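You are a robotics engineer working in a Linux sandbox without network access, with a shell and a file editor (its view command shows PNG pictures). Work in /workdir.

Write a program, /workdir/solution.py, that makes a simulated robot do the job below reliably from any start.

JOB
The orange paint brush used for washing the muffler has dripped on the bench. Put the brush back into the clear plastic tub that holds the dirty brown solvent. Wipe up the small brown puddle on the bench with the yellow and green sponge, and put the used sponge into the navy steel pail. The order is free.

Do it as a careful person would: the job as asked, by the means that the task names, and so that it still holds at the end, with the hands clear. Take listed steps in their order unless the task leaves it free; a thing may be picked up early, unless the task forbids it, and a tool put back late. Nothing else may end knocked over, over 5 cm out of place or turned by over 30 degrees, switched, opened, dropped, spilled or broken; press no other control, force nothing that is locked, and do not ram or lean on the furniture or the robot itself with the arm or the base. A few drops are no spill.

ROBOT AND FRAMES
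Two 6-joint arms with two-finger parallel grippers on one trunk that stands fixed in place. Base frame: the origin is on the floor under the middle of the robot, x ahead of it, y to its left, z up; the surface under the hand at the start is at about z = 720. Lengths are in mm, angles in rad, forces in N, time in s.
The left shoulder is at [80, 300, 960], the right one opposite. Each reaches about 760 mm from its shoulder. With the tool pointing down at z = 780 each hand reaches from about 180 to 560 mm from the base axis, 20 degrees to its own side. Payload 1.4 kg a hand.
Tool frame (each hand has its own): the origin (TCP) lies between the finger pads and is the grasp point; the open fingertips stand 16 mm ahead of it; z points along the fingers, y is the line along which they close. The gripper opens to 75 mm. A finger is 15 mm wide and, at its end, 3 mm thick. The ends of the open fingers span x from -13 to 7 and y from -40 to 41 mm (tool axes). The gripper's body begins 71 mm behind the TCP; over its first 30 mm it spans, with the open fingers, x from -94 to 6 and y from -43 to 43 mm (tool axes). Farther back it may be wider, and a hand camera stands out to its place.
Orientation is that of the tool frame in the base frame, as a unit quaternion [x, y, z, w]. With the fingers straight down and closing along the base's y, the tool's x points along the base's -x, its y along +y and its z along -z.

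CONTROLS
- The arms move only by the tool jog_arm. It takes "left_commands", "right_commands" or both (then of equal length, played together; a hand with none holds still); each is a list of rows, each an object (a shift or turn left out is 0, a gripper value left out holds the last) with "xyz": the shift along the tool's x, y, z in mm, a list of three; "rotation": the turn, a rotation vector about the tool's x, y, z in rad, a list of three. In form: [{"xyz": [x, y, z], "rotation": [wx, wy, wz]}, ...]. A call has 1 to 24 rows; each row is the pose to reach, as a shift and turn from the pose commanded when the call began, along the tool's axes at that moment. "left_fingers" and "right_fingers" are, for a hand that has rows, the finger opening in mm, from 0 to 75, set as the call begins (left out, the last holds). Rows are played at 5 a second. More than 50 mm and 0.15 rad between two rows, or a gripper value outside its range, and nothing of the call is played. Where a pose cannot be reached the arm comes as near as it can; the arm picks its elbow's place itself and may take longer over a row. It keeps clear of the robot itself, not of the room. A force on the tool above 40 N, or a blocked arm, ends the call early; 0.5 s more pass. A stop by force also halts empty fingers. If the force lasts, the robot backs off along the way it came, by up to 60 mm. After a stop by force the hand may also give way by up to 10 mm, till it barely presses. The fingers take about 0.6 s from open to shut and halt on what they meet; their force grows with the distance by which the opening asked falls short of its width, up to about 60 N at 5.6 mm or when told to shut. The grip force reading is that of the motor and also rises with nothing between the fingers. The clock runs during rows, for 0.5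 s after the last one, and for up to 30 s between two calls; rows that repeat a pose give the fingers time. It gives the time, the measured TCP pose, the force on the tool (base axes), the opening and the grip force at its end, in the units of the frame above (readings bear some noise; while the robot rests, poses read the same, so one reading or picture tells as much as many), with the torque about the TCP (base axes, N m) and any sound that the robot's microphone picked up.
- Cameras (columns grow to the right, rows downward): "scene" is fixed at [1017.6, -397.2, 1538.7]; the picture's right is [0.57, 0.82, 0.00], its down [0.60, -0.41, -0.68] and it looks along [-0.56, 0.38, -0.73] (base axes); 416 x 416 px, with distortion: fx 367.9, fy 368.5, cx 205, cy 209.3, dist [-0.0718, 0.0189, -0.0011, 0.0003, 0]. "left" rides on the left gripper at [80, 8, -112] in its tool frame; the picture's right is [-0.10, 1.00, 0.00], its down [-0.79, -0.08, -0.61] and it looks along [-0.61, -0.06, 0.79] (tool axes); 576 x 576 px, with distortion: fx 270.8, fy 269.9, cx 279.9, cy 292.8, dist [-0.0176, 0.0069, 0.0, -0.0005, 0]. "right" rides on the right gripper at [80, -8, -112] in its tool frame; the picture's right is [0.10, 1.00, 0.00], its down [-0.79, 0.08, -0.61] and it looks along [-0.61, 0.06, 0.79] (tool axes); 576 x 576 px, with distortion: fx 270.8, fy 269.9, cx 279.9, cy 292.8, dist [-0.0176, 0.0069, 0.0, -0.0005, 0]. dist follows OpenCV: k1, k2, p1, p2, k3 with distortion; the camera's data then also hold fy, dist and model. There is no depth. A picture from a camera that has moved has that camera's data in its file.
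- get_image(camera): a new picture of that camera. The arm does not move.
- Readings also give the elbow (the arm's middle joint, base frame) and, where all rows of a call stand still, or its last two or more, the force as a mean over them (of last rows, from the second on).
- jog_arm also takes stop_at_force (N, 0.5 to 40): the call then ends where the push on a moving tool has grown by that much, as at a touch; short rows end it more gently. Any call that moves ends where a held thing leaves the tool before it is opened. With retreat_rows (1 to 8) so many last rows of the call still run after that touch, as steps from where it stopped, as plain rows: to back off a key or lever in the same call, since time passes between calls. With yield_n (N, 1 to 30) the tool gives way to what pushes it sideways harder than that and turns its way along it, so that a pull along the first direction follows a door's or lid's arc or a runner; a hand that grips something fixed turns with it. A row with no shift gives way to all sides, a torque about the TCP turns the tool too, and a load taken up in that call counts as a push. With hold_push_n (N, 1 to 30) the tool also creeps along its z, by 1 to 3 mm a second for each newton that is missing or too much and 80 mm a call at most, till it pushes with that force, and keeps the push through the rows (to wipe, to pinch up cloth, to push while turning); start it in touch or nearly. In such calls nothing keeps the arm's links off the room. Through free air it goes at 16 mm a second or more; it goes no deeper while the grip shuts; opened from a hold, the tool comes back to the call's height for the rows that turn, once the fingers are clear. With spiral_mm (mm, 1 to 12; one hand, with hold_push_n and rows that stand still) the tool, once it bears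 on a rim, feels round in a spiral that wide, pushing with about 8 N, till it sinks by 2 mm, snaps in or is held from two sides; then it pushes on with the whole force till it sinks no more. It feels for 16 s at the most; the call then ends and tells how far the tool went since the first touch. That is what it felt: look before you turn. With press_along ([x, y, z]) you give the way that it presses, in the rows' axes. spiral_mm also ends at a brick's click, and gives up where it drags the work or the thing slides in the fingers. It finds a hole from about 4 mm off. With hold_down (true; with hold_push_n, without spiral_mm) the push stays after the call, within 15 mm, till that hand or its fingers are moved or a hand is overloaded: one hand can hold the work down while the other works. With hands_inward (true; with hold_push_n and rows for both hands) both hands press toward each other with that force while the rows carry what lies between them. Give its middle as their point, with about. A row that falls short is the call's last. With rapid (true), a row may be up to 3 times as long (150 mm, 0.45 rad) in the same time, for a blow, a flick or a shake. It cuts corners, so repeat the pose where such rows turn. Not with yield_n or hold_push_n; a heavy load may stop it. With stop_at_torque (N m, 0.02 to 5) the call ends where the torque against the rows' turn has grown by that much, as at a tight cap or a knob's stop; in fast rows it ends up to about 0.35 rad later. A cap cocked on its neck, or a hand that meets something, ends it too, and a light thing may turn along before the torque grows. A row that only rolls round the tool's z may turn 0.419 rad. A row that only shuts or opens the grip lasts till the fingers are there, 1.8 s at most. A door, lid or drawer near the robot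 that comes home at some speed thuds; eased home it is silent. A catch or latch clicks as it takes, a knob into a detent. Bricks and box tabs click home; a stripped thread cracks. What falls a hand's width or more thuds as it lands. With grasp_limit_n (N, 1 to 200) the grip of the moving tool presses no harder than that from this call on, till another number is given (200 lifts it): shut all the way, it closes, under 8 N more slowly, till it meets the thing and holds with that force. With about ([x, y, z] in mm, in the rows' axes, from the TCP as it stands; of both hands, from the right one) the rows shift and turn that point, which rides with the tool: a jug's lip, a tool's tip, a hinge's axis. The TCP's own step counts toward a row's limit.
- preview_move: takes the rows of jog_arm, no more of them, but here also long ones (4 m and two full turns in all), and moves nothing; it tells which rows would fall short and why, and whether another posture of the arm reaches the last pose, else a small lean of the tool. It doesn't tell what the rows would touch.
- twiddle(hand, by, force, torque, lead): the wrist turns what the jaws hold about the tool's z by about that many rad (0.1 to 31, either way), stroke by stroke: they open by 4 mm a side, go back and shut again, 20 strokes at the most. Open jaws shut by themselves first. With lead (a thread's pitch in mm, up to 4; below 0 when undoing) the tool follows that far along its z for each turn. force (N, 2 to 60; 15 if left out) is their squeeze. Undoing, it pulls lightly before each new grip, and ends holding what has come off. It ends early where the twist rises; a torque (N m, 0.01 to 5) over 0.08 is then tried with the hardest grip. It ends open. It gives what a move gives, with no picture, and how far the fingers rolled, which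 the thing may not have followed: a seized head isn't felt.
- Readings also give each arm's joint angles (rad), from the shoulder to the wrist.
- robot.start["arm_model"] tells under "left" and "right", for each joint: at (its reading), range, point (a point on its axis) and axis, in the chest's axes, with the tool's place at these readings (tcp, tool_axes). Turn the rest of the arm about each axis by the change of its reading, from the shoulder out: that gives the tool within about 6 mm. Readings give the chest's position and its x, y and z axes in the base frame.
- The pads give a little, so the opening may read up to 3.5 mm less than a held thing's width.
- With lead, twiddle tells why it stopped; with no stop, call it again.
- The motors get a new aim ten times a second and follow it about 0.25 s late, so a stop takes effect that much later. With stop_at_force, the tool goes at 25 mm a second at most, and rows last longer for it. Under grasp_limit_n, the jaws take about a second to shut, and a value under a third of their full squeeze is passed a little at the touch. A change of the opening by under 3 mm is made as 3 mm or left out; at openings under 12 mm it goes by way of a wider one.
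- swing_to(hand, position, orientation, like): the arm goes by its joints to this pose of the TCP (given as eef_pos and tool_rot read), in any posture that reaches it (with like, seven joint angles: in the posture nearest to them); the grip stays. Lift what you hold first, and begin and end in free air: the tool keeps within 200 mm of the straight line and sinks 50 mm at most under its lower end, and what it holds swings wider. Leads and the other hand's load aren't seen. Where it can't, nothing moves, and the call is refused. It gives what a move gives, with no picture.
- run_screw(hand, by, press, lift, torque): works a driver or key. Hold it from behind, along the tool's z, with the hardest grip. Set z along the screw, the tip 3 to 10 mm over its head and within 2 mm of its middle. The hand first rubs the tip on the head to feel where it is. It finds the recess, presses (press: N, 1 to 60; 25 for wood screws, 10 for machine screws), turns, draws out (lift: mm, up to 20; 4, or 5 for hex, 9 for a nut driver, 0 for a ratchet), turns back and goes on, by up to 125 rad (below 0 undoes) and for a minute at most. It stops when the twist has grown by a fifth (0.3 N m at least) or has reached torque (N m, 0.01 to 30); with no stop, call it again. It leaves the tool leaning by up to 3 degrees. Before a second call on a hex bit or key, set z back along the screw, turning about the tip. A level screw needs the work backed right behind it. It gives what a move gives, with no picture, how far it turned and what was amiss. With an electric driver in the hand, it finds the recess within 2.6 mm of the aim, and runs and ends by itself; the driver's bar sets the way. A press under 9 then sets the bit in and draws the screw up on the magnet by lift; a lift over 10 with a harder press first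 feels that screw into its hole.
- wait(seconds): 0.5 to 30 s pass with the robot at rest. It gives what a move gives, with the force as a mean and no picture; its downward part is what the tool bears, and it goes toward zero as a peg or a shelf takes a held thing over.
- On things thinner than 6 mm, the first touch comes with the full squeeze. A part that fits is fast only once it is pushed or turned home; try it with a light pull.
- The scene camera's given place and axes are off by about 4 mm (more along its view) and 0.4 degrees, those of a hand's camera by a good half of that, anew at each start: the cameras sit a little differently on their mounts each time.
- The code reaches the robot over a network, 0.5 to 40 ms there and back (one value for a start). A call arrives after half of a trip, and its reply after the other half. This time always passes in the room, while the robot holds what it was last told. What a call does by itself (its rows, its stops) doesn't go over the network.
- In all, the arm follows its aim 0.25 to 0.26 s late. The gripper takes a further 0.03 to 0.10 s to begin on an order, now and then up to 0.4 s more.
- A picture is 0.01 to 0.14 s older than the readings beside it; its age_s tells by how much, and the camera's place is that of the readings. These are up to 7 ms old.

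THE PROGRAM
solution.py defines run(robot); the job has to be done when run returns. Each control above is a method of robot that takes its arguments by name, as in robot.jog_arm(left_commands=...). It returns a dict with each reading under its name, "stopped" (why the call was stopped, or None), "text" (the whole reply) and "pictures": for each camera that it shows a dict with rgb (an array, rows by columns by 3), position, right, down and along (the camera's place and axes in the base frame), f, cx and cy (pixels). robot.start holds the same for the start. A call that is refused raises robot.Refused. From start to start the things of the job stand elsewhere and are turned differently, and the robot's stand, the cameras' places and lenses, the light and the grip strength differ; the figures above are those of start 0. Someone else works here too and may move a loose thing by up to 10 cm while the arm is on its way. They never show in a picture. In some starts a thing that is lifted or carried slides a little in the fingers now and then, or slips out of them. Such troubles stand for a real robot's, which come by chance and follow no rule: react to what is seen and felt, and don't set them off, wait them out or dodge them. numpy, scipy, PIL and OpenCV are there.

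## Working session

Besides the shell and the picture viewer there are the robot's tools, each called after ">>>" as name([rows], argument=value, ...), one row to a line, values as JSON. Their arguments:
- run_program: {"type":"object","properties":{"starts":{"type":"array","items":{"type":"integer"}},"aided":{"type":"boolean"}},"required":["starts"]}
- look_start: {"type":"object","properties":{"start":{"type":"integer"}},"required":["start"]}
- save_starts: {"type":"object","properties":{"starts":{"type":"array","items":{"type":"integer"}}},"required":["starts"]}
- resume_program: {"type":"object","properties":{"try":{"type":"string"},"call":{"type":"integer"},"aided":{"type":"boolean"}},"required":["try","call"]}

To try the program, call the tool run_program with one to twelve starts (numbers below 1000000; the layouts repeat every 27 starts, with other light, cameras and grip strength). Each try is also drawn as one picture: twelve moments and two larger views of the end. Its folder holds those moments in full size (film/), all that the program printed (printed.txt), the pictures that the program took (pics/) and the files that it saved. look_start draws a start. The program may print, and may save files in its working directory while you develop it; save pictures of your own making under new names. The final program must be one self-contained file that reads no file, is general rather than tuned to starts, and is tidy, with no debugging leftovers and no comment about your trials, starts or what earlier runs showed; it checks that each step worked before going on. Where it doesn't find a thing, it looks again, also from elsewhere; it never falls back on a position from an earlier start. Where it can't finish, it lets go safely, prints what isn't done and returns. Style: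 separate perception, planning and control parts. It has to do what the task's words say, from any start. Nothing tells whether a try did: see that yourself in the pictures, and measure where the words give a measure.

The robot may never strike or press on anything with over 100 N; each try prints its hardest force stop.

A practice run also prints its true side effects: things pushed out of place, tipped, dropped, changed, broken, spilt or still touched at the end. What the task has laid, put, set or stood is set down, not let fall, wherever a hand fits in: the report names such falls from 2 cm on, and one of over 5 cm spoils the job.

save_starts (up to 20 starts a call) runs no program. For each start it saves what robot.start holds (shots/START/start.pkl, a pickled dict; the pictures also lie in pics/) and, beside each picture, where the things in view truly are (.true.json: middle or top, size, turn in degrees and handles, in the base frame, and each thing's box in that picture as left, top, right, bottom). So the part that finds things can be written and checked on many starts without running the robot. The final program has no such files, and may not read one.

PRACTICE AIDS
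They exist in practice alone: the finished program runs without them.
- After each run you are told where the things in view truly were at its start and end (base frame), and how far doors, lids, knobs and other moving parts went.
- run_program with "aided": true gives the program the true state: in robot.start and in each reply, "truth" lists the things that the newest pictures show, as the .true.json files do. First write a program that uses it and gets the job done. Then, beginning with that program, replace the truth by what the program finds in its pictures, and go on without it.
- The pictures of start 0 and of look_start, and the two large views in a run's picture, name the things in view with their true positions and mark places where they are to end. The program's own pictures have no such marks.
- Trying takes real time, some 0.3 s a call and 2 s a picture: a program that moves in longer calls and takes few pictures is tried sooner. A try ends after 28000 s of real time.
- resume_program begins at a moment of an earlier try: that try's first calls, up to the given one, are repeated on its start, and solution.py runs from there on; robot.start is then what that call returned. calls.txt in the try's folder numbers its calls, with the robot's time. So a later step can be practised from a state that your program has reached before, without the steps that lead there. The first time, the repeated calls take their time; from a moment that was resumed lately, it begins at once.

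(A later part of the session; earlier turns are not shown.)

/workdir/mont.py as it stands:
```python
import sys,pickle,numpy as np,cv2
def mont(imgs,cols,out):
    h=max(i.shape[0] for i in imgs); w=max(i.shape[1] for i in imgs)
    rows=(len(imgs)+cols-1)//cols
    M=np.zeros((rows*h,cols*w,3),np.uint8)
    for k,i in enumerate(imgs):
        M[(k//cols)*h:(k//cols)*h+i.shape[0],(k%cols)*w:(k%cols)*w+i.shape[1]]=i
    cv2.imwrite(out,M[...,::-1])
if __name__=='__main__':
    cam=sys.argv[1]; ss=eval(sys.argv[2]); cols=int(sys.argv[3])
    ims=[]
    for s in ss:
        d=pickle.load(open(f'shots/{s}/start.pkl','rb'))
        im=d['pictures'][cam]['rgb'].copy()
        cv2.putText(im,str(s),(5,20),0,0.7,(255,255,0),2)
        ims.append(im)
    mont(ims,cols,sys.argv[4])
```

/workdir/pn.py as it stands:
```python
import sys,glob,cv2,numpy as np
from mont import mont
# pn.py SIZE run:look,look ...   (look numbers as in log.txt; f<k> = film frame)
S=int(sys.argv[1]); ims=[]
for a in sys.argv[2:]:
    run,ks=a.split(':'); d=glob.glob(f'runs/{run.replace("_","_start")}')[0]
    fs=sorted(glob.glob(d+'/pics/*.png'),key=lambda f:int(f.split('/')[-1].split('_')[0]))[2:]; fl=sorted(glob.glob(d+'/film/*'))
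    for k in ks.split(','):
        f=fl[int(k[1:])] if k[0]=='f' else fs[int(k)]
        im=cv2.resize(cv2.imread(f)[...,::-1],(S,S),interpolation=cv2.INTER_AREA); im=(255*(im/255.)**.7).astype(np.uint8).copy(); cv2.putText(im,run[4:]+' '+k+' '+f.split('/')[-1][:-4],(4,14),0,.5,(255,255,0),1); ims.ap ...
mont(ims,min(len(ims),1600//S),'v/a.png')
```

```bash
cd /workdir && sed -n '/>> lean_brush t70/,/>> lean_brush t103/p' runs/019_start131/log.txt | grep -E 'LOOK|held' | sed 's/ R[0-9.\/]* / /; s/pail [^|]*|//; s/| sponge.*//; s/.size.: [^]]*\], //' | head -24 | cut -c1-200; grep LOOK runs/019_start131/log.txt | head -6 | sed 's/ R[0-9.\/]* / /; s/pail [^|]*|//; s/| sponge.*//' | cut -c1-150;  sed -n '/>> lean_brush t83/,/>> lean_brush t98/p' runs/019_start123/log.txt | grep -E 'LOOK' | cut -c1-200
```

```text
  LOOK 15 left sponge [672.3  10.2 736. ] y101 a0.98 s0.64 e4.5 d[-6.7  2.2]
      held brush [-18.3  -0.    9.6] pitch -0.6 load [407.2 218.6 885.9] truth {'centre': [412.0, 215.0, 886.0], 'yaw': 15.0, 'tilt': 22}
  LOOK 16 scene  tub [484.  214.9 720. ] y26 a0.84 s1.00 e7.7 d[2.  3.9] 
  LOOK 17 left tub [474.9 210.4 720. ] y25 a1.00 s0.21 e5.7 d[-7.1 -0.6] 
      held brush [-18.3  -0.    9.6] pitch -0.6 load [417.8 211.5 885.5] truth {'centre': [423.0, 208.0, 886.0], 'yaw': 43.0, 'tilt': 20}
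  LOOK 18 scene  tub [483.6 214.8 720. ] y25 a0.84 s1.00 e7.8 d[1.6 3.8] 
  LOOK 19 left sponge [671.6  10.2 736. ] y102 a0.95 s0.68 e4.6 d[-7.4  2.2]
      held brush [-18.3  -0.    9.6] pitch -0.6 load [405.6 218.3 885.7] truth {'centre': [411.0, 217.0, 886.0], 'yaw': 15.0, 'tilt': 22}
  LOOK 20 scene  tub [483.6 214.8 720. ] y26 a0.84 s1.00 e7.6 d[1.6 3.8] 
  LOOK 21 left sponge [672.7   8.7 736. ] y99 a0.86 s0.75 e4.3 d[-6.3  0.7]
      held brush [-18.3  -0.    9.6] pitch -0.6 load [415.7 211.9 886.6] truth {'centre': [421.0, 208.0, 887.0], 'yaw': 43.0, 'tilt': 21}
  LOOK 22 scene  tub [483.4 214.9 720. ] y26 a0.84 s1.00 e7.7 d[1.4 3.9] 
  LOOK 23 left tub [474.8 210.  720. ] y25 a1.00 s0.25 e3.5 d[-7.2 -1. ] 
      held brush [-18.3  -0.    9.6] pitch -0.6 load [467.1 201.6 842.1] truth {'centre': [473.0, 199.0, 843.0], 'yaw': 43.0, 'tilt': 20}
  LOOK 24 left sponge [671.8  10.  736. ] y100 a0.99 s0.62 e4.5 d[-7.2  2. ]
      held brush [-18.3  -0.    9.6] pitch -0.6 load [402.5 216.3 885.5] truth {'centre': [408.0, 214.0, 885.0], 'yaw': 15.0, 'tilt': 22}
  LOOK 25 scene  tub [483.4 214.4 720. ] y25 a0.84 s1.00 e7.8 d[1.4 3.4] 
  LOOK 26 left tub [474.9 210.2 720. ] y25 a1.00 s0.21 e5.1 d[-7.1 -0.8] 
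      held brush [-18.3  -0.    9.6] pitch -0.6 load [413.6 211.6 884.8] truth {'centre': [419.0, 208.0, 885.0], 'yaw': 43.0, 'tilt': 21}
  LOOK 27 scene  tub [483.3 214.4 720. ] y26 a0.84 s1.00 e7.7 d[1.3 3.4] 
  LOOK 28 left sponge [671.   10.1 736. ] y100 a0.94 s0.68 e4.5 d[-8.   2.1]
      held brush [-18.3  -0.    9.6] pitch -0.6 load [405.  218.5 886.4] truth {'centre': [411.0, 217.0, 887.0], 'yaw': 15.0, 'tilt': 22}
  LOOK 29 scene  tub [483.4 214.5 720. ] y26 a0.84 s1.00 e7.7 d[1.4 3.5] 
  LOOK 1 left tub [459.2 204.2 720. ] y28 a0.99 s1.00 e2.4 d[-22.8  -6.8]
  LOOK 2 left  tub [476.5 208.2 720. ] y26 a0.99 s1.00 e2.7 d[-5.5 -2.8] 
  LOOK 3 left tub [476.4 210.3 720. ] y25 a0.98 s1.00 e2.8 d[-5.6 -0.7] | brush [ 471.8 -199.8  726. ] y57 a0.97 s1.00 e4.4 d[ 0.8 -2.8] 
  LOOK 4 right  brush [ 470.8 -194.8  726. ] y58 a0.98 s1.00 e2.5 d[-0.2  2.2] 
  LOOK 5 right  tub [476.5 210.6 720. ] y26 a1.00 s0.24 e7.0 d[-5.5 -0.4] | brush [ 471.4 -196.8  726. ] y57 a0.99 s1.00 e3.2 d[0.4 0.2] 
  LOOK 6 right  tub [480.9 210.4 720. ] y23 a0.95 s0.63 e4.9 d[-1.1 -0.6] | brush [ 472.2 -195.2  726. ] y57 a0.99 s1.00 e2.8 d[1.2 1.8] 
  LOOK 19 left R1.9/2.7 sponge [620.9 131.7 736. ] y96 a0.98 s1.00 e2.7 d[-2.1  4.7]
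  LOOK 20 scene R3.7/3.9 pail [ 727.8 -100.8  720. ] y25 a1.00 s1.00 e4.2 d[-1.2  6.2]
  LOOK 21 scene R1.6/1.8 pail [ 727.7 -100.7  720. ] y27 a1.00 s1.00 e4.2 d[-1.3  6.3]
  LOOK 22 left R2.9/3.8 pail [ 726.8 -102.4  720. ] y27 a0.94 s0.35 e7.7 d[-2.2  4.6] | tub [470.2 235.3 720. ] y53 a1.00 s0.68 e1.9 d[-4.8  3.3] | sponge [619.1 131.6 736. ] y96 a1.00 s0.33 e4.3 d[-3
```

```bash
cd /workdir && python pn.py 400 019_131:15,17,23,16 019_123:19; cp v/a.png v/b.png; grep -E "LOOK" runs/019_start123/log.txt | awk '{print $2,$3}' | sed -n '30,66p' | tr '\n' ','; sed -n '/>> wipe t149/,/>> move_pail/p' runs/019_start123/log.txt | grep -E 'haul|^>> |remains' | sed 's/ R[0-9.\/]* / /; s/ F .*//' | cut -c1-150 | head -70
```

```text
30 left,31 scene,32 scene,33 scene,34 left,35 left,36 left,37 left,38 left,39 left,40 left,41 left,42 left,43 scene,44 left,45 scene,46 left,47 left,48 left,49 left,50 left,51 left,52 left,53 scene,54 left,55 left,56 left,57 left,58 left,59 left,60 left,61 left,62 scene,63 left,64 left,65 left,66 left,>> wipe t149
>> wipe_puddle t202
>> wipe t202
    l t211.1 g>wipe>haul>slide n4 pos [510.3  33.9 748.3] err [-6.6 12.3 16.9]
    l t212.4 wipe>haul>nudge>slide n3 pos [520.7  23.3 749.9] err [-4.7 12.6 18.5]
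    l t214.2 g>wipe>haul>slide n5 pos [514.4  32.2 750. ] err [ 18.1 -13.9  18.6]
    l t215.5 wipe>haul>nudge>slide n3 pos [504.5  41.3 750.2] err [ 24.9 -20.2  18.8]
>> lay t221
>> wipe_puddle t236
  = puddle_remains 617
>> take sponge t247
>> wipe_puddle t266
>> wipe t266
    l t276.3 g>wipe>haul>slide n4 pos [501.7   5.1 742.7] err [24.2 -8.6 15.2]
    l t277.8 wipe>haul>nudge>slide n4 pos [476.   10.1 742.5] err [23.3 -9.  14.9]
    l t279.7 g>wipe>haul>slide n6 pos [502.5   5.5 741.9] err [-6.6 -2.6 14.4]
    l t280.9 wipe>haul>nudge>slide n2 pos [508.3   4.1 742.3] err [-7.2 -3.6 14.7]
>> lay t284
>> wipe_puddle t307
  = puddle_remains 370
>> take sponge t317
>> wipe_puddle t366
>> wipe t366
    l t378.1 g>wipe>haul>slide n4 pos [518.1  34.9 742. ] err [ 17.1 -18.9  16. ]
    l t379.6 wipe>haul>nudge>slide n4 pos [504.6  52.8 741.7] err [ 20.5 -19.9  15.7]
    l t381.5 g>wipe>haul>slide n6 pos [518.7  36.4 741.4] err [-2.9  7.2 15.4]
    l t382.7 wipe>haul>nudge>slide n2 pos [524.6  30.  741.6] err [-1.4  6.8 15.6]
>> lay t386
>> wipe_puddle t400
  = puddle_remains 87
>> take sponge t410
>> wipe_puddle t428
>> wipe t428
    l t441.1 g>wipe>haul>slide n4 pos [518.5  37.2 742.6] err [ 16.5 -17.3  11.8]
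    l t442.4 wipe>haul>nudge>slide n3 pos [504.4  54.7 742.8] err [ 18.5 -17.6  12. ]
    l t444.3 g>wipe>haul>slide n6 pos [522.8  34.8 743.5] err [ 0.3  4.8 12.6]
>> lay t448
>> wipe_puddle t462
  = puddle_remains 83
<< wipe_puddle EXC Setback a stain remains
>> wipe_puddle t472
  = puddle_remains 81
<< wipe_puddle EXC Setback a stain remains
>> wipe_puddle t480
  = puddle_remains 85
<< wipe_puddle EXC Setback a stain remains
>> bin_sponge t490
>> move_pail t490
```

View /workdir/v/b.png

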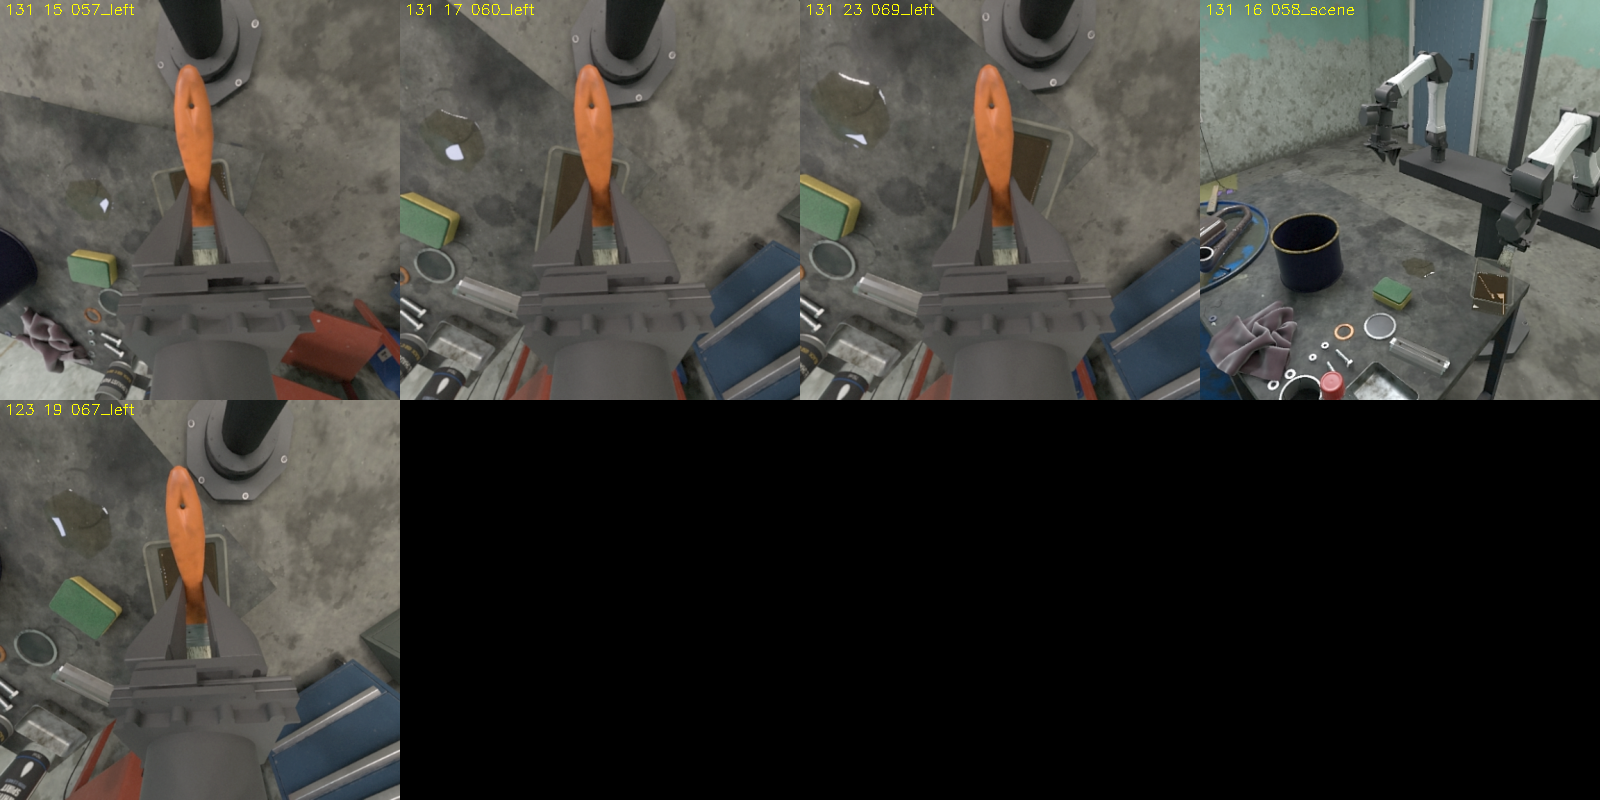

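```bash
cd /workdir && ls && wc -l src/*.py && cat build.sh && cat dev/dbg.py && nproc && free -m
```

```text
build.sh
dev
mont.py
pics
pm.py
pn.py
runs
shots
solution.py
src
start0
tabl.py
v
  171 src/a_geometry.py
  252 src/b_camera.py
  416 src/c_things.py
  203 src/d_shapes.py
  379 src/e_tasks.py
  204 src/f_control.py
  221 src/g_skills.py
  182 src/h_job.py
 2028 total
#!/bin/bash
cd /workdir; cat $(ls src/*.py | grep -E "src/[$1]_") "${@:2}" > solution.py


import pickle,traceback,time as _time
np.set_printoptions(precision=1,suppress=True,linewidth=250)
def say(*a):
    with open('log.txt','a') as f: print(*a,file=f)
_T={'t':0,'pics':0,'calls':0,'truth':{}}
def _conv(t):
    n=t['name']
    for k in ('sponge','brush','tub','pail'):
        if k in n: return k
_play=Arm.play
def play(A,poses,**o):
    t0=_time.time()
    try: _play(A,poses,**o)
    finally:
        r=A.reading;h=A.hand; _T['t']=r.get('time',0)
        who=[f.name for f in traceback.extract_stack()[-5:-1]]
        say('   ',h[0],'t%.1f'%r.get('time',0),'>'.join(who),'n%d'%len(poses),'R%.1f'%(_time.time()-t0),'pos',A.pose[:3,3],'err',A.pose[:3,3]-A.aim[:3,3],'F',r[h+'_wrist_force'],'w',r[h+'_width'],'g',r[h+'_grip_force'],(r['stopped'] or '')[:150],[l for l in r['text'].split('\n') if not l.startswith(('time:','left_','right_','chest','stopped','truth')) and 'joints allow' not in l] or '')
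Arm.play=play
class _Robot:
    def __init__(s,r): s.r=r
    def __getattr__(s,k): return getattr(s.r,k)
    def get_image(s,camera):
        t0=_time.time(); r=s.r.get_image(camera=camera); _T['pics']+=1; _T['gi']=_time.time()-t0
        _T['truth']={_conv(t):t for t in r.get('truth',[]) if _conv(t)}
        return r
def _d(s): return '%s y%.0f a%.2f s%.2f e%.1f'%(s.place,np.degrees(yaw_of(s.frame)),s.agree,s.seen,s.error)
_look=Lookout.look
def look(L,camera):
    t0=_time.time(); v=_look(L,camera); T=_T['truth']; A=L.arms.get(camera)
    say('  LOOK',_T['pics'],camera,'R%.1f/%.1f'%(_T['gi'],_time.time()-t0),' | '.join(n+' '+_d(s)+(' d%s'%(s.place[:2]-T[n]['centre'][:2]) if n in T else '') for n,s in v.found.items()))
    if A is not None and A.held is not None:
        n=A.held.model.name; f=A.held.frame
        say('      held',n,f[:3,3],'pitch %.1f'%np.degrees(np.arcsin(f[2,0])),'load',A.load.place,'truth',{k:x for k,x in T.get(n,{}).items() if k in('centre','yaw','tilt','size')})
    v.truth=T
    return v
Lookout.look=look
def _trace(C,names):
    for n in names:
        def w(f,n=n):
            def g(*a,**k):
                say('>>',n,*[x for x in a[1:] if isinstance(x,str)],'t%.0f'%_T['t'])
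                try: r=f(*a,**k)
                except Exception as e:
                    say('<<',n,'EXC',type(e).__name__,e)
                    if C is Job: _T.setdefault('sb',[]).append(str(e)[:70])
                    raise
                if C is Job: say('<<',n,r)
                return r
            return g
        setattr(C,n,w(getattr(C,n)))
_trace(Job,['survey','return_brush','wipe_puddle','bin_sponge','restore_pail','clear_hands'])
_trace(Worker,['take','lay','drag_sponge','wipe','lean_brush','move_pail','lower_sponge'])
def _res(name,fmt):
    f=globals()[name]
    def g(*a,**k):
        r=f(*a,**k); say('  =',name,fmt(r,*a)); return r
    globals()[name]=g
_res('find_anyhow',lambda r,*a:r and (_d(r),'pitch %.0f'%np.degrees(np.arcsin(r.frame[2,0])),_T['truth'].get(a[0])))
_res('puddle_remains',lambda r,*a:None if r is None else len(r))
_res('find_puddle',lambda r,*a:None if r is None else (len(r),r.mean(0),np.ptp(r,axis=0)))
_res('sponge_in_pail',lambda r,*a:r)
_ci=Worker.close_in
def close_in(W,name,plan):
    def p():
        t=_time.time(); m=plan(); say('  plan',name,m and (m.hand,m.tool[:3,3],'lean %.0f'%np.degrees(np.arccos(-m.tool[2,2])),'cost %.1f'%m.cost),'%.1fs'%(_time.time()-t)); return m
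    return _ci(W,name,p)
Worker.close_in=close_in
_run=run
def run(robot):
    t=_time.time(); J=[]; _init=Job.__init__
    def init(s,r): J.append(s); _init(s,r)
    Job.__init__=init
    try: _run(_Robot(robot))
    finally:
        print('t%.0f real%.0f pics%d'%(_T['t'],_time.time()-t,_T['pics']),_T.get('sb',''))
        V=J[0].lookout.views
        pickle.dump([dict(camera=v.camera,pose=v.pose,given=v.given,lens=v.lens,distortion=v.distortion,focal=v.focal,joints=v.joints,open=np.packbits(v.open),truth=getattr(v,'truth',{}),found={n:s.frame for n,s in v.found.items()}) for v in V],open('views.pkl','wb'))
2
               total        used        free      shared  buff/cache   available
Mem:            3984         326        3665          13         213        3658
Swap:              0           0           0
```

```bash
cd /workdir && cat src/a_geometry.py src/b_camera.py
```

```text
"""Put the brush into the solvent tub, wipe up the puddle, put the sponge into the pail.

Lengths are in mm and angles in rad. Poses are 4 x 4 matrices in the base frame.
The parts are: geometry, perception, planning, control and the job itself.
"""
import contextlib
import copy
import functools
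import itertools
import math

import cv2
import numpy as np
from scipy.spatial import ConvexHull
from scipy.spatial.transform import Rotation

# ======================================================================================
# Geometry: poses, the arm's kinematics and the sizes of the things
# ======================================================================================

BENCH = 720.0
HANDS = ("left", "right")
SIDE = {"left": 1.0, "right": -1.0}
UP, LEVEL = np.array([0.0, 0.0, 1.0]), np.array([1.0, 1.0, 0.0])

UPPER_ARM, FOREARM, WRIST_LINK, ELBOW_KINK = 264.0, 252.2, 73.9, 0.24
WRIST_TO_TCP = np.array([44.0, 0.0, 166.5])
JOINT_LOW = np.array([-1.4, -1.0, 0.30, -1.536, -1.536, -2.059])
JOINT_HIGH = np.array([1.4, 2.059, 2.90, 1.536, 1.536, 2.059])
FINGERTIP = 16.0
FULL_OPENING = 75.0

SPONGE_SIZE = np.array([90.0, 60.0, 32.0])
BRUSH_SIZE = np.array([187.0, 28.0, 12.0])
TUB_SIZE = np.array([169.0, 106.0, 58.0])
SOLVENT_LEVEL = 14.0
PAIL_RADIUS, PAIL_HEIGHT, PAIL_FLOOR = 95.0, 150.0, 4.0
RIM_BEAD, RIM_OVERHANG = 3.2, 8.0


def turn(axis, angle):
    """The rotation matrix about the axis "x", "y" or "z"."""
    c, s = math.cos(angle), math.sin(angle)
    if axis == "x":
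        return np.array([[1, 0, 0], [0, c, -s], [0, s, c]])
    if axis == "y":
        return np.array([[c, 0, s], [0, 1, 0], [-s, 0, c]])
    return np.array([[c, -s, 0], [s, c, 0], [0, 0, 1]])


def pose(position=(0, 0, 0), axes=None):
    result = np.eye(4)
    result[:3, 3] = position
    if axes is not None:
        result[:3, :3] = axes
    return result


def flat_pose(x, y, yaw, z=BENCH):
    return pose((x, y, z), turn("z", yaw))


def yaw_of(frame):
    return math.atan2(frame[1, 0], frame[0, 0])


def inverse(frame):
    return pose(-frame[:3, :3].T @ frame[:3, 3], frame[:3, :3].T)


def apply(frame, points):
    return np.asarray(points, float) @ frame[:3, :3].T + frame[:3, 3]


def shifted(frame, shift):
    return pose(frame[:3, 3] + shift, frame[:3, :3])


def twist(vector):
    """The pose for a shift and a rotation vector."""
    return pose(vector[:3], Rotation.from_rotvec(vector[3:]).as_matrix())


def difference(a, b):
    """The shift and rotation vector that lead from pose a to pose b, in the axes of a."""
    step = inverse(a) @ b
    return np.r_[step[:3, 3], cv2.Rodrigues(step[:3, :3])[0].ravel()]


def between(a, b, share):
    return a @ twist(difference(a, b) * share)


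def wrap(angle, period=2 * math.pi):
    return (angle + period / 2) % period - period / 2


def downward(yaw=0.0, lean=0.0, side_lean=0.0):
    """Tool axes with the fingers down, the hand camera facing along yaw, leaning forward."""
    return turn("z", yaw) @ turn("x", side_lean) @ turn("y", math.pi - lean)


def arm_base(hand):
    return np.array([60.0, 300.0 * SIDE[hand], 960.0])


def opposite(hand):
    return HANDS[1 - HANDS.index(hand)]


def nearer_hand(point):
    return "left" if point[1] > 0 else "right"


def bearing(hand, point):
    base = arm_base(hand)
    return math.atan2(point[1] - base[1], point[0] - base[0])


def arm_chain(hand, joints):
    """The shoulder, elbow, forearm end, wrist centre, wrist motor and the tool's pose."""
    yaw, lift, elbow, pitch, swing, roll = joints
    plane = turn("z", yaw)
    angles = np.array([lift, lift + elbow - ELBOW_KINK, lift + elbow + pitch])
    links = np.c_[np.sin(angles), np.zeros(3), np.cos(angles)] * [[UPPER_ARM], [FOREARM], [WRIST_LINK]]
    places = arm_base(hand) + np.cumsum(np.vstack([[20.0, 0, 0], links]), axis=0) @ plane.T
    wrist = plane @ turn("y", angles[2])
    axes = wrist @ turn("x", -swing) @ turn("z", roll)
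    return np.vstack([places, places[3] - 68.0 * wrist[:, 0]]), pose(places[3] + axes @ WRIST_TO_TCP, axes)


def tool_pose(hand, joints):
    return arm_chain(hand, joints)[1]


def solve_joints(hand, tool):
    """The joint angles for a tool pose, and how far the pose lies beyond the straight arm."""
    wrist = tool[:3, 3] - tool[:3, :3] @ WRIST_TO_TCP - arm_base(hand)
    yaw = math.atan2(wrist[1], wrist[0])
    axes = turn("z", -yaw) @ tool[:3, :3]
    swing = math.asin(min(1.0, max(-1.0, axes[1, 2])))
    slope = math.atan2(axes[0, 2], axes[2, 2]) % (2 * math.pi)
    out = math.hypot(wrist[0], wrist[1]) - 20.0 - WRIST_LINK * math.sin(slope)
    up = wrist[2] - WRIST_LINK * math.cos(slope)
    cosine = (out * out + up * up - UPPER_ARM ** 2 - FOREARM ** 2) / (2 * UPPER_ARM * FOREARM)
    bend = math.acos(min(1.0, max(-1.0, cosine)))
    lift = math.atan2(out, up) - math.atan2(FOREARM * math.sin(bend), UPPER_ARM + FOREARM * math.cos(bend))
    rest = (turn("y", slope) @ turn("x", -swing)).T @ axes
    joints = np.array([yaw, lift, bend + ELBOW_KINK, slope - lift - bend - ELBOW_KINK, swing, yaw_of(rest)])
    return joints, math.hypot(out, up) - UPPER_ARM - FOREARM


def reach(hand, tool, margin=0.07, spare=7.0):
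    """The joint angles for a tool pose, or None unless it lies well within the arm's range."""
    joints, beyond = solve_joints(hand, tool)
    if beyond > -spare or np.any(joints < JOINT_LOW + margin) or np.any(joints > JOINT_HIGH - margin):
        return None
    return joints


def box_corners(low, high):
    return np.array(list(itertools.product(*zip(low, high))), float)


def finger_corners(side, opening):
    """The corners of one wedge-shaped finger in the tool's axes: four at its tip, four at its root."""
    tip = [(x, side * (opening / 2 + y), FINGERTIP) for x in (-13.0, 7.0) for y in (0.0, 3.0)]
    root = [(x, side * (opening / 2 + y), -62.0) for x in (-90.0, 7.0) for y in (0.0, 28.0)]
    return np.array(tip + root)


# ======================================================================================
# Perception: pictures and calibration
# ======================================================================================

WORK_AREA = (220.0, 900.0, -500.0, 440.0)


class Sheet:
    """A level grid of points over the bench on which pictures are laid out."""

    def __init__(self, area=WORK_AREA, cell=1.0):
        self.corner, self.cell = np.array([area[0], area[2]]), cell
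        self.x, self.y = np.meshgrid(np.arange(area[0], area[1], cell), np.arange(area[2], area[3], cell))

    @classmethod
    def around(cls, point, half, cell=1.0):
        return cls((point[0] - half, point[0] + half, point[1] - half, point[1] + half), cell)

    def points(self, height):
        return np.stack([self.x, self.y, np.full_like(self.x, height)], axis=-1)

    def to_bench(self, cells):
        return self.corner + np.asarray(cells, float) * self.cell

    def to_cells(self, points):
        return (np.asarray(points, float)[..., :2] - self.corner) / self.cell


class View:
    """One picture with its lens and its camera's pose, which the calibration refines."""

    def __init__(self, camera, picture):
        self.camera = camera
        self.rgb = np.ascontiguousarray(picture["rgb"], dtype=np.uint8)
        u, _, v = np.linalg.svd(np.array([picture["right"], picture["down"], picture["along"]], float).T)
        self.given = pose(picture["position"], u @ v)
        self.pose = self.given
        self.focal = float(picture["f"])
        self.lens = np.array([[self.focal, 0, picture["cx"]],
                              [0, picture.get("fy", self.focal), picture["cy"]], [0, 0, 1]], float)
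        self.distortion = np.array(picture.get("dist", np.zeros(5)), float)
        self.open = np.ones(self.rgb.shape[:2], np.uint8)
        self.joints, self.colours, self.masks, self.found = None, None, {}, {}

    @property
    def position(self):
        return self.pose[:3, 3]

    def project(self, points):
        local = (np.asarray(points, float) - self.position) @ self.pose[:3, :3]
        depth = np.maximum(local[..., 2], 1e-3)
        x, y = np.clip(local[..., 0] / depth, -1.6, 1.6), np.clip(local[..., 1] / depth, -1.6, 1.6)
        k1, k2, p1, p2, k3 = self.distortion
        r = x * x + y * y
        radial = 1 + r * (k1 + r * (k2 + r * k3))
        column = self.lens[0, 0] * (x * radial + 2 * p1 * x * y + p2 * (r + 2 * x * x)) + self.lens[0, 2]
        row = self.lens[1, 1] * (y * radial + p1 * (r + 2 * y * y) + 2 * p2 * x * y) + self.lens[1, 2]
        return np.where(local[..., 2:] > 1.0, np.stack([column, row], axis=-1), -1000.0)

    def rays(self, pixels):
        """The directions of pixels in the camera's axes."""
        flat = cv2.undistortPoints(np.array(pixels, float).reshape(-1, 1, 2), self.lens, self.distortion)
        return np.c_[flat.reshape(-1, 2), np.ones(len(flat))]

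    def land(self, rays, height):
        """Where rays meet the level plane at that height."""
        directions = rays @ self.pose[:3, :3].T
        return self.position + directions * ((height - self.position[2]) / np.minimum(directions[:, 2:], -1e-3))

    def sample(self, image, points):
        """The image's values at a two-dimensional array of points in space; 0 outside."""
        pixels = self.project(points).astype(np.float32)
        return cv2.remap(image, pixels[..., 0], pixels[..., 1], cv2.INTER_LINEAR)

    def sees(self, points):
        """Whether points fall in the picture and clear of the camera's own hand."""
        points = np.asarray(points, float)
        grid = points if points.ndim == 3 else points.reshape(1, -1, 3)
        return (self.sample(self.open * 255, grid) == 255).reshape(points.shape[:-1])

    def footprint(self, points):
        """The length that one pixel covers on a level surface at these points."""
        offset = np.asarray(points, float) - self.position
        return np.sum(offset ** 2, axis=-1) / (self.focal * np.maximum(-offset[..., 2], 1.0))

    def hide(self, points, grow=3):
        """Marks the outline of a convex body as hidden."""
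        local = (points - self.position) @ self.pose[:3, :3]
        pixels = self.project(points[local[:, 2] > 5.0])
        if len(pixels) >= 3:
            hull = cv2.convexHull(pixels.astype(np.int32))
            cv2.fillConvexPoly(self.open, hull, 0)
            cv2.polylines(self.open, [hull], True, 0, 2 * grow)

    def hide_balls(self, balls):
        """Marks balls (x, y, z, radius) as hidden."""
        depths = (balls[:, :3] - self.position) @ self.pose[:3, 2]
        for pixel, depth, radius in zip(self.project(balls[:, :3]), depths, balls[:, 3]):
            if depth > 40.0:
                cv2.circle(self.open, (int(pixel[0]), int(pixel[1])), int(self.focal * (radius + 8.0) / depth), 0, -1)


def blur(image, sigma):
    return cv2.GaussianBlur(np.asarray(image, np.float32), (0, 0), sigma)


def masked_blur(image, mask, sigma):
    return blur(image * mask, sigma) / (blur(mask, sigma) + 1e-6)


class Calibration:
    """Fits the arms' joint offsets and the cameras' mounts so that all pictures agree on the bench's marks."""

    HAND_SPREAD = np.r_[np.radians([1.5, 0.8, 1.2, 1.5, 1.5, 1.5]), 2.5, 2.5, 3.0, np.radians([0.3] * 3)]
    SCENE_SPREAD = np.r_[4.0, 4.0, 8.0, np.radians([0.4] * 3)]
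    HAND_PLAY = np.r_[1.2, 1.2, 1.2, np.radians([0.25] * 3)]
    SCENE_PLAY = np.r_[0.05, 0.05, 0.05, np.radians([0.005] * 3)]
    SLOTS = {"left": slice(0, 12), "right": slice(12, 24), "scene": slice(24, 30)}
    PARTNERS = 7

    def __init__(self, mounts):
        self.mounts = mounts
        self.spread = np.r_[self.HAND_SPREAD, self.HAND_SPREAD, self.SCENE_SPREAD]
        self.errors = np.zeros(len(self.spread))
        self.views, self.marks, self.pairs = [], [], []
        self.sheet = Sheet(cell=1.25)
        self.sift = cv2.SIFT_create(1200, contrastThreshold=0.02)

    def joint_offsets(self, hand):
        return self.errors[self.SLOTS[hand]][:6]

    def true_pose(self, hand, read):
        return tool_pose(hand, solve_joints(hand, read)[0] + self.joint_offsets(hand))

    def read_pose(self, hand, true):
        return tool_pose(hand, solve_joints(hand, true)[0] - self.joint_offsets(hand))

    def camera_mount(self, hand):
        return self.mounts[hand] @ twist(self.errors[self.SLOTS[hand]][6:])

    def predict(self, view, errors=None):
        own = (self.errors if errors is None else errors)[self.SLOTS[view.camera]]
        if view.camera == "scene":
            return view.given @ twist(own)
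        return tool_pose(view.camera, view.joints + own[:6]) @ self.mounts[view.camera] @ twist(own[6:])

    def links(self, camera):
        """How many pairs of pictures tie that camera to the others."""
        return sum(camera in (self.views[a].camera, self.views[b].camera) for a, b, _, _ in self.pairs)

    def add(self, view):
        marks = self._find_marks(view)
        if marks is None:
            return
        found = [(other, self._match(view, marks, other)) for other in range(len(self.views))
                 if "scene" != view.camera or "scene" != self.views[other].camera]
        found = sorted((item for item in found if item[1] is not None),
                       key=lambda item: (self.views[item[0]].camera != "scene", -len(item[1][0])))
        for other, (mine, theirs) in found[:self.PARTNERS]:
            self.pairs.append((len(self.views), other, marks[0][mine], self.marks[other][0][theirs]))
        self.views.append(view)
        self.marks.append(marks)

    def _find_marks(self, view):
        points = self.sheet.points(BENCH)
        usable = view.sees(points) & (view.footprint(points) < 5.0)
        usable = cv2.erode(usable.astype(np.uint8), np.ones((7, 7), np.uint8))
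        grey = cv2.cvtColor(view.rgb, cv2.COLOR_RGB2GRAY).astype(np.float32)
        shade = blur(np.log(view.sample(blur(grey, 0.6), points) + 8.0), 0.8)
        detail = np.clip(128 + 500 * (shade - masked_blur(shade, usable, 12)) * usable, 0, 255).astype(np.uint8)
        spots = {}
        for spot in self.sift.detect(detail, usable):
            spot.angle = 0.0
            spots[spot.pt] = spot
        if len(spots) < 12:
            return None
        spots, looks = self.sift.compute(detail, list(spots.values()))
        places = self.sheet.to_bench([spot.pt for spot in spots])
        return view.rays(view.project(np.c_[places, np.full(len(places), BENCH)])), looks

    def _match(self, view, marks, other):
        here = view.land(marks[0], BENCH)[:, :2]
        there = self.views[other].land(self.marks[other][0], BENCH)[:, :2]
        a, b = marks[1], self.marks[other][1]
        unlike = np.sum(a * a, axis=1)[:, None] + np.sum(b * b, axis=1) - 2 * a @ b.T
        apart = np.sum(here ** 2, axis=1)[:, None] + np.sum(there ** 2, axis=1) - 2 * here @ there.T
        unlike[apart > 70.0 ** 2] = 1e8
        best, second = np.partition(unlike, 1, axis=1)[:, :2].T
        mine = np.flatnonzero((best < 0.64 * second) & (best < 330.0 ** 2))
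        if len(mine) < 12:
            return None
        theirs = np.argmin(unlike[mine], axis=1)
        _, agree = cv2.findHomography(here[mine], there[theirs], cv2.RANSAC, 2.0)
        if agree is None or agree.sum() < 12:
            return None
        keep = np.flatnonzero(agree)
        keep = keep[::len(keep) // 60 + 1]
        return mine[keep], theirs[keep]

    @staticmethod
    def _landing(view, rays):
        """Where rays meet the bench, how that changes with the camera's pose, and its blur."""
        points = view.land(rays, BENCH)
        arms = points - view.position
        axes = view.pose[:3, :3].T
        motion = np.concatenate([np.broadcast_to(axes, (len(arms), 3, 3)), np.cross(axes, arms[:, None])], axis=1)
        slide = motion[..., :2] - motion[..., 2:] * (arms[:, :2] / arms[:, 2:])[:, None]
        return points[:, :2], slide.transpose(0, 2, 1), view.footprint(points)

    def solve(self, rounds=7):
        shared = len(self.errors)
        size = shared + 6 * len(self.views)
        block = [np.arange(6) + shared + 6 * index for index in range(len(self.views))]
        for left_over in reversed(range(rounds)):
            normal, gradient = np.zeros((size, size)), np.zeros(size)

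            def account(columns, slopes, misfit):
                normal[np.ix_(columns, columns)] += slopes.T @ slopes
                gradient[columns] += slopes.T @ misfit

            account(np.arange(shared), np.diag(1 / self.spread), self.errors / self.spread)
            for view, columns in zip(self.views, block):
                play = self.SCENE_PLAY if view.camera == "scene" else self.HAND_PLAY
                own = np.arange(shared)[self.SLOTS[view.camera]]
                expected = self.predict(view)
                slopes = np.array([difference(expected, self.predict(view, self.errors + nudge)) / nudge.sum()
                                   for nudge in np.diag(self.spread * 0.05)[own]]).T
                account(np.r_[own, columns], np.c_[-slopes, np.eye(6)] / play[:, None],
                        difference(expected, view.pose) / play)
            tolerance = max(1.0, 2.5 ** (left_over - 2))
            for a, b, rays_a, rays_b in self.pairs:
                place_a, slope_a, blur_a = self._landing(self.views[a], rays_a)
                place_b, slope_b, blur_b = self._landing(self.views[b], rays_b)
                noise = 0.5 + 0.4 * np.hypot(blur_a, blur_b)
                gap = np.linalg.norm(place_a - place_b, axis=1) / (noise * tolerance)
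                weight = 1 / (noise * np.sqrt(1 + gap ** 2))
                slopes = np.concatenate([slope_a, -slope_b], axis=2) * weight[:, None, None]
                account(np.r_[block[a], block[b]], slopes.reshape(-1, 12),
                        ((place_a - place_b) * weight[:, None]).ravel())
            step = -np.linalg.solve(normal, gradient)
            self.errors = self.errors + step[:shared]
            for view, columns in zip(self.views, block):
                view.pose = view.pose @ twist(step[columns])


def hide_own_hand(view, tool, width):
    for side in (1, -1):
        view.hide(apply(tool, finger_corners(side, width)), grow=6)
    view.hide(apply(tool, box_corners((-94, -46, -101), (6, 46, -65))), grow=7)
    view.hide(apply(tool, box_corners((-75, -35, -200), (-10, 35, -90))), grow=9)
```

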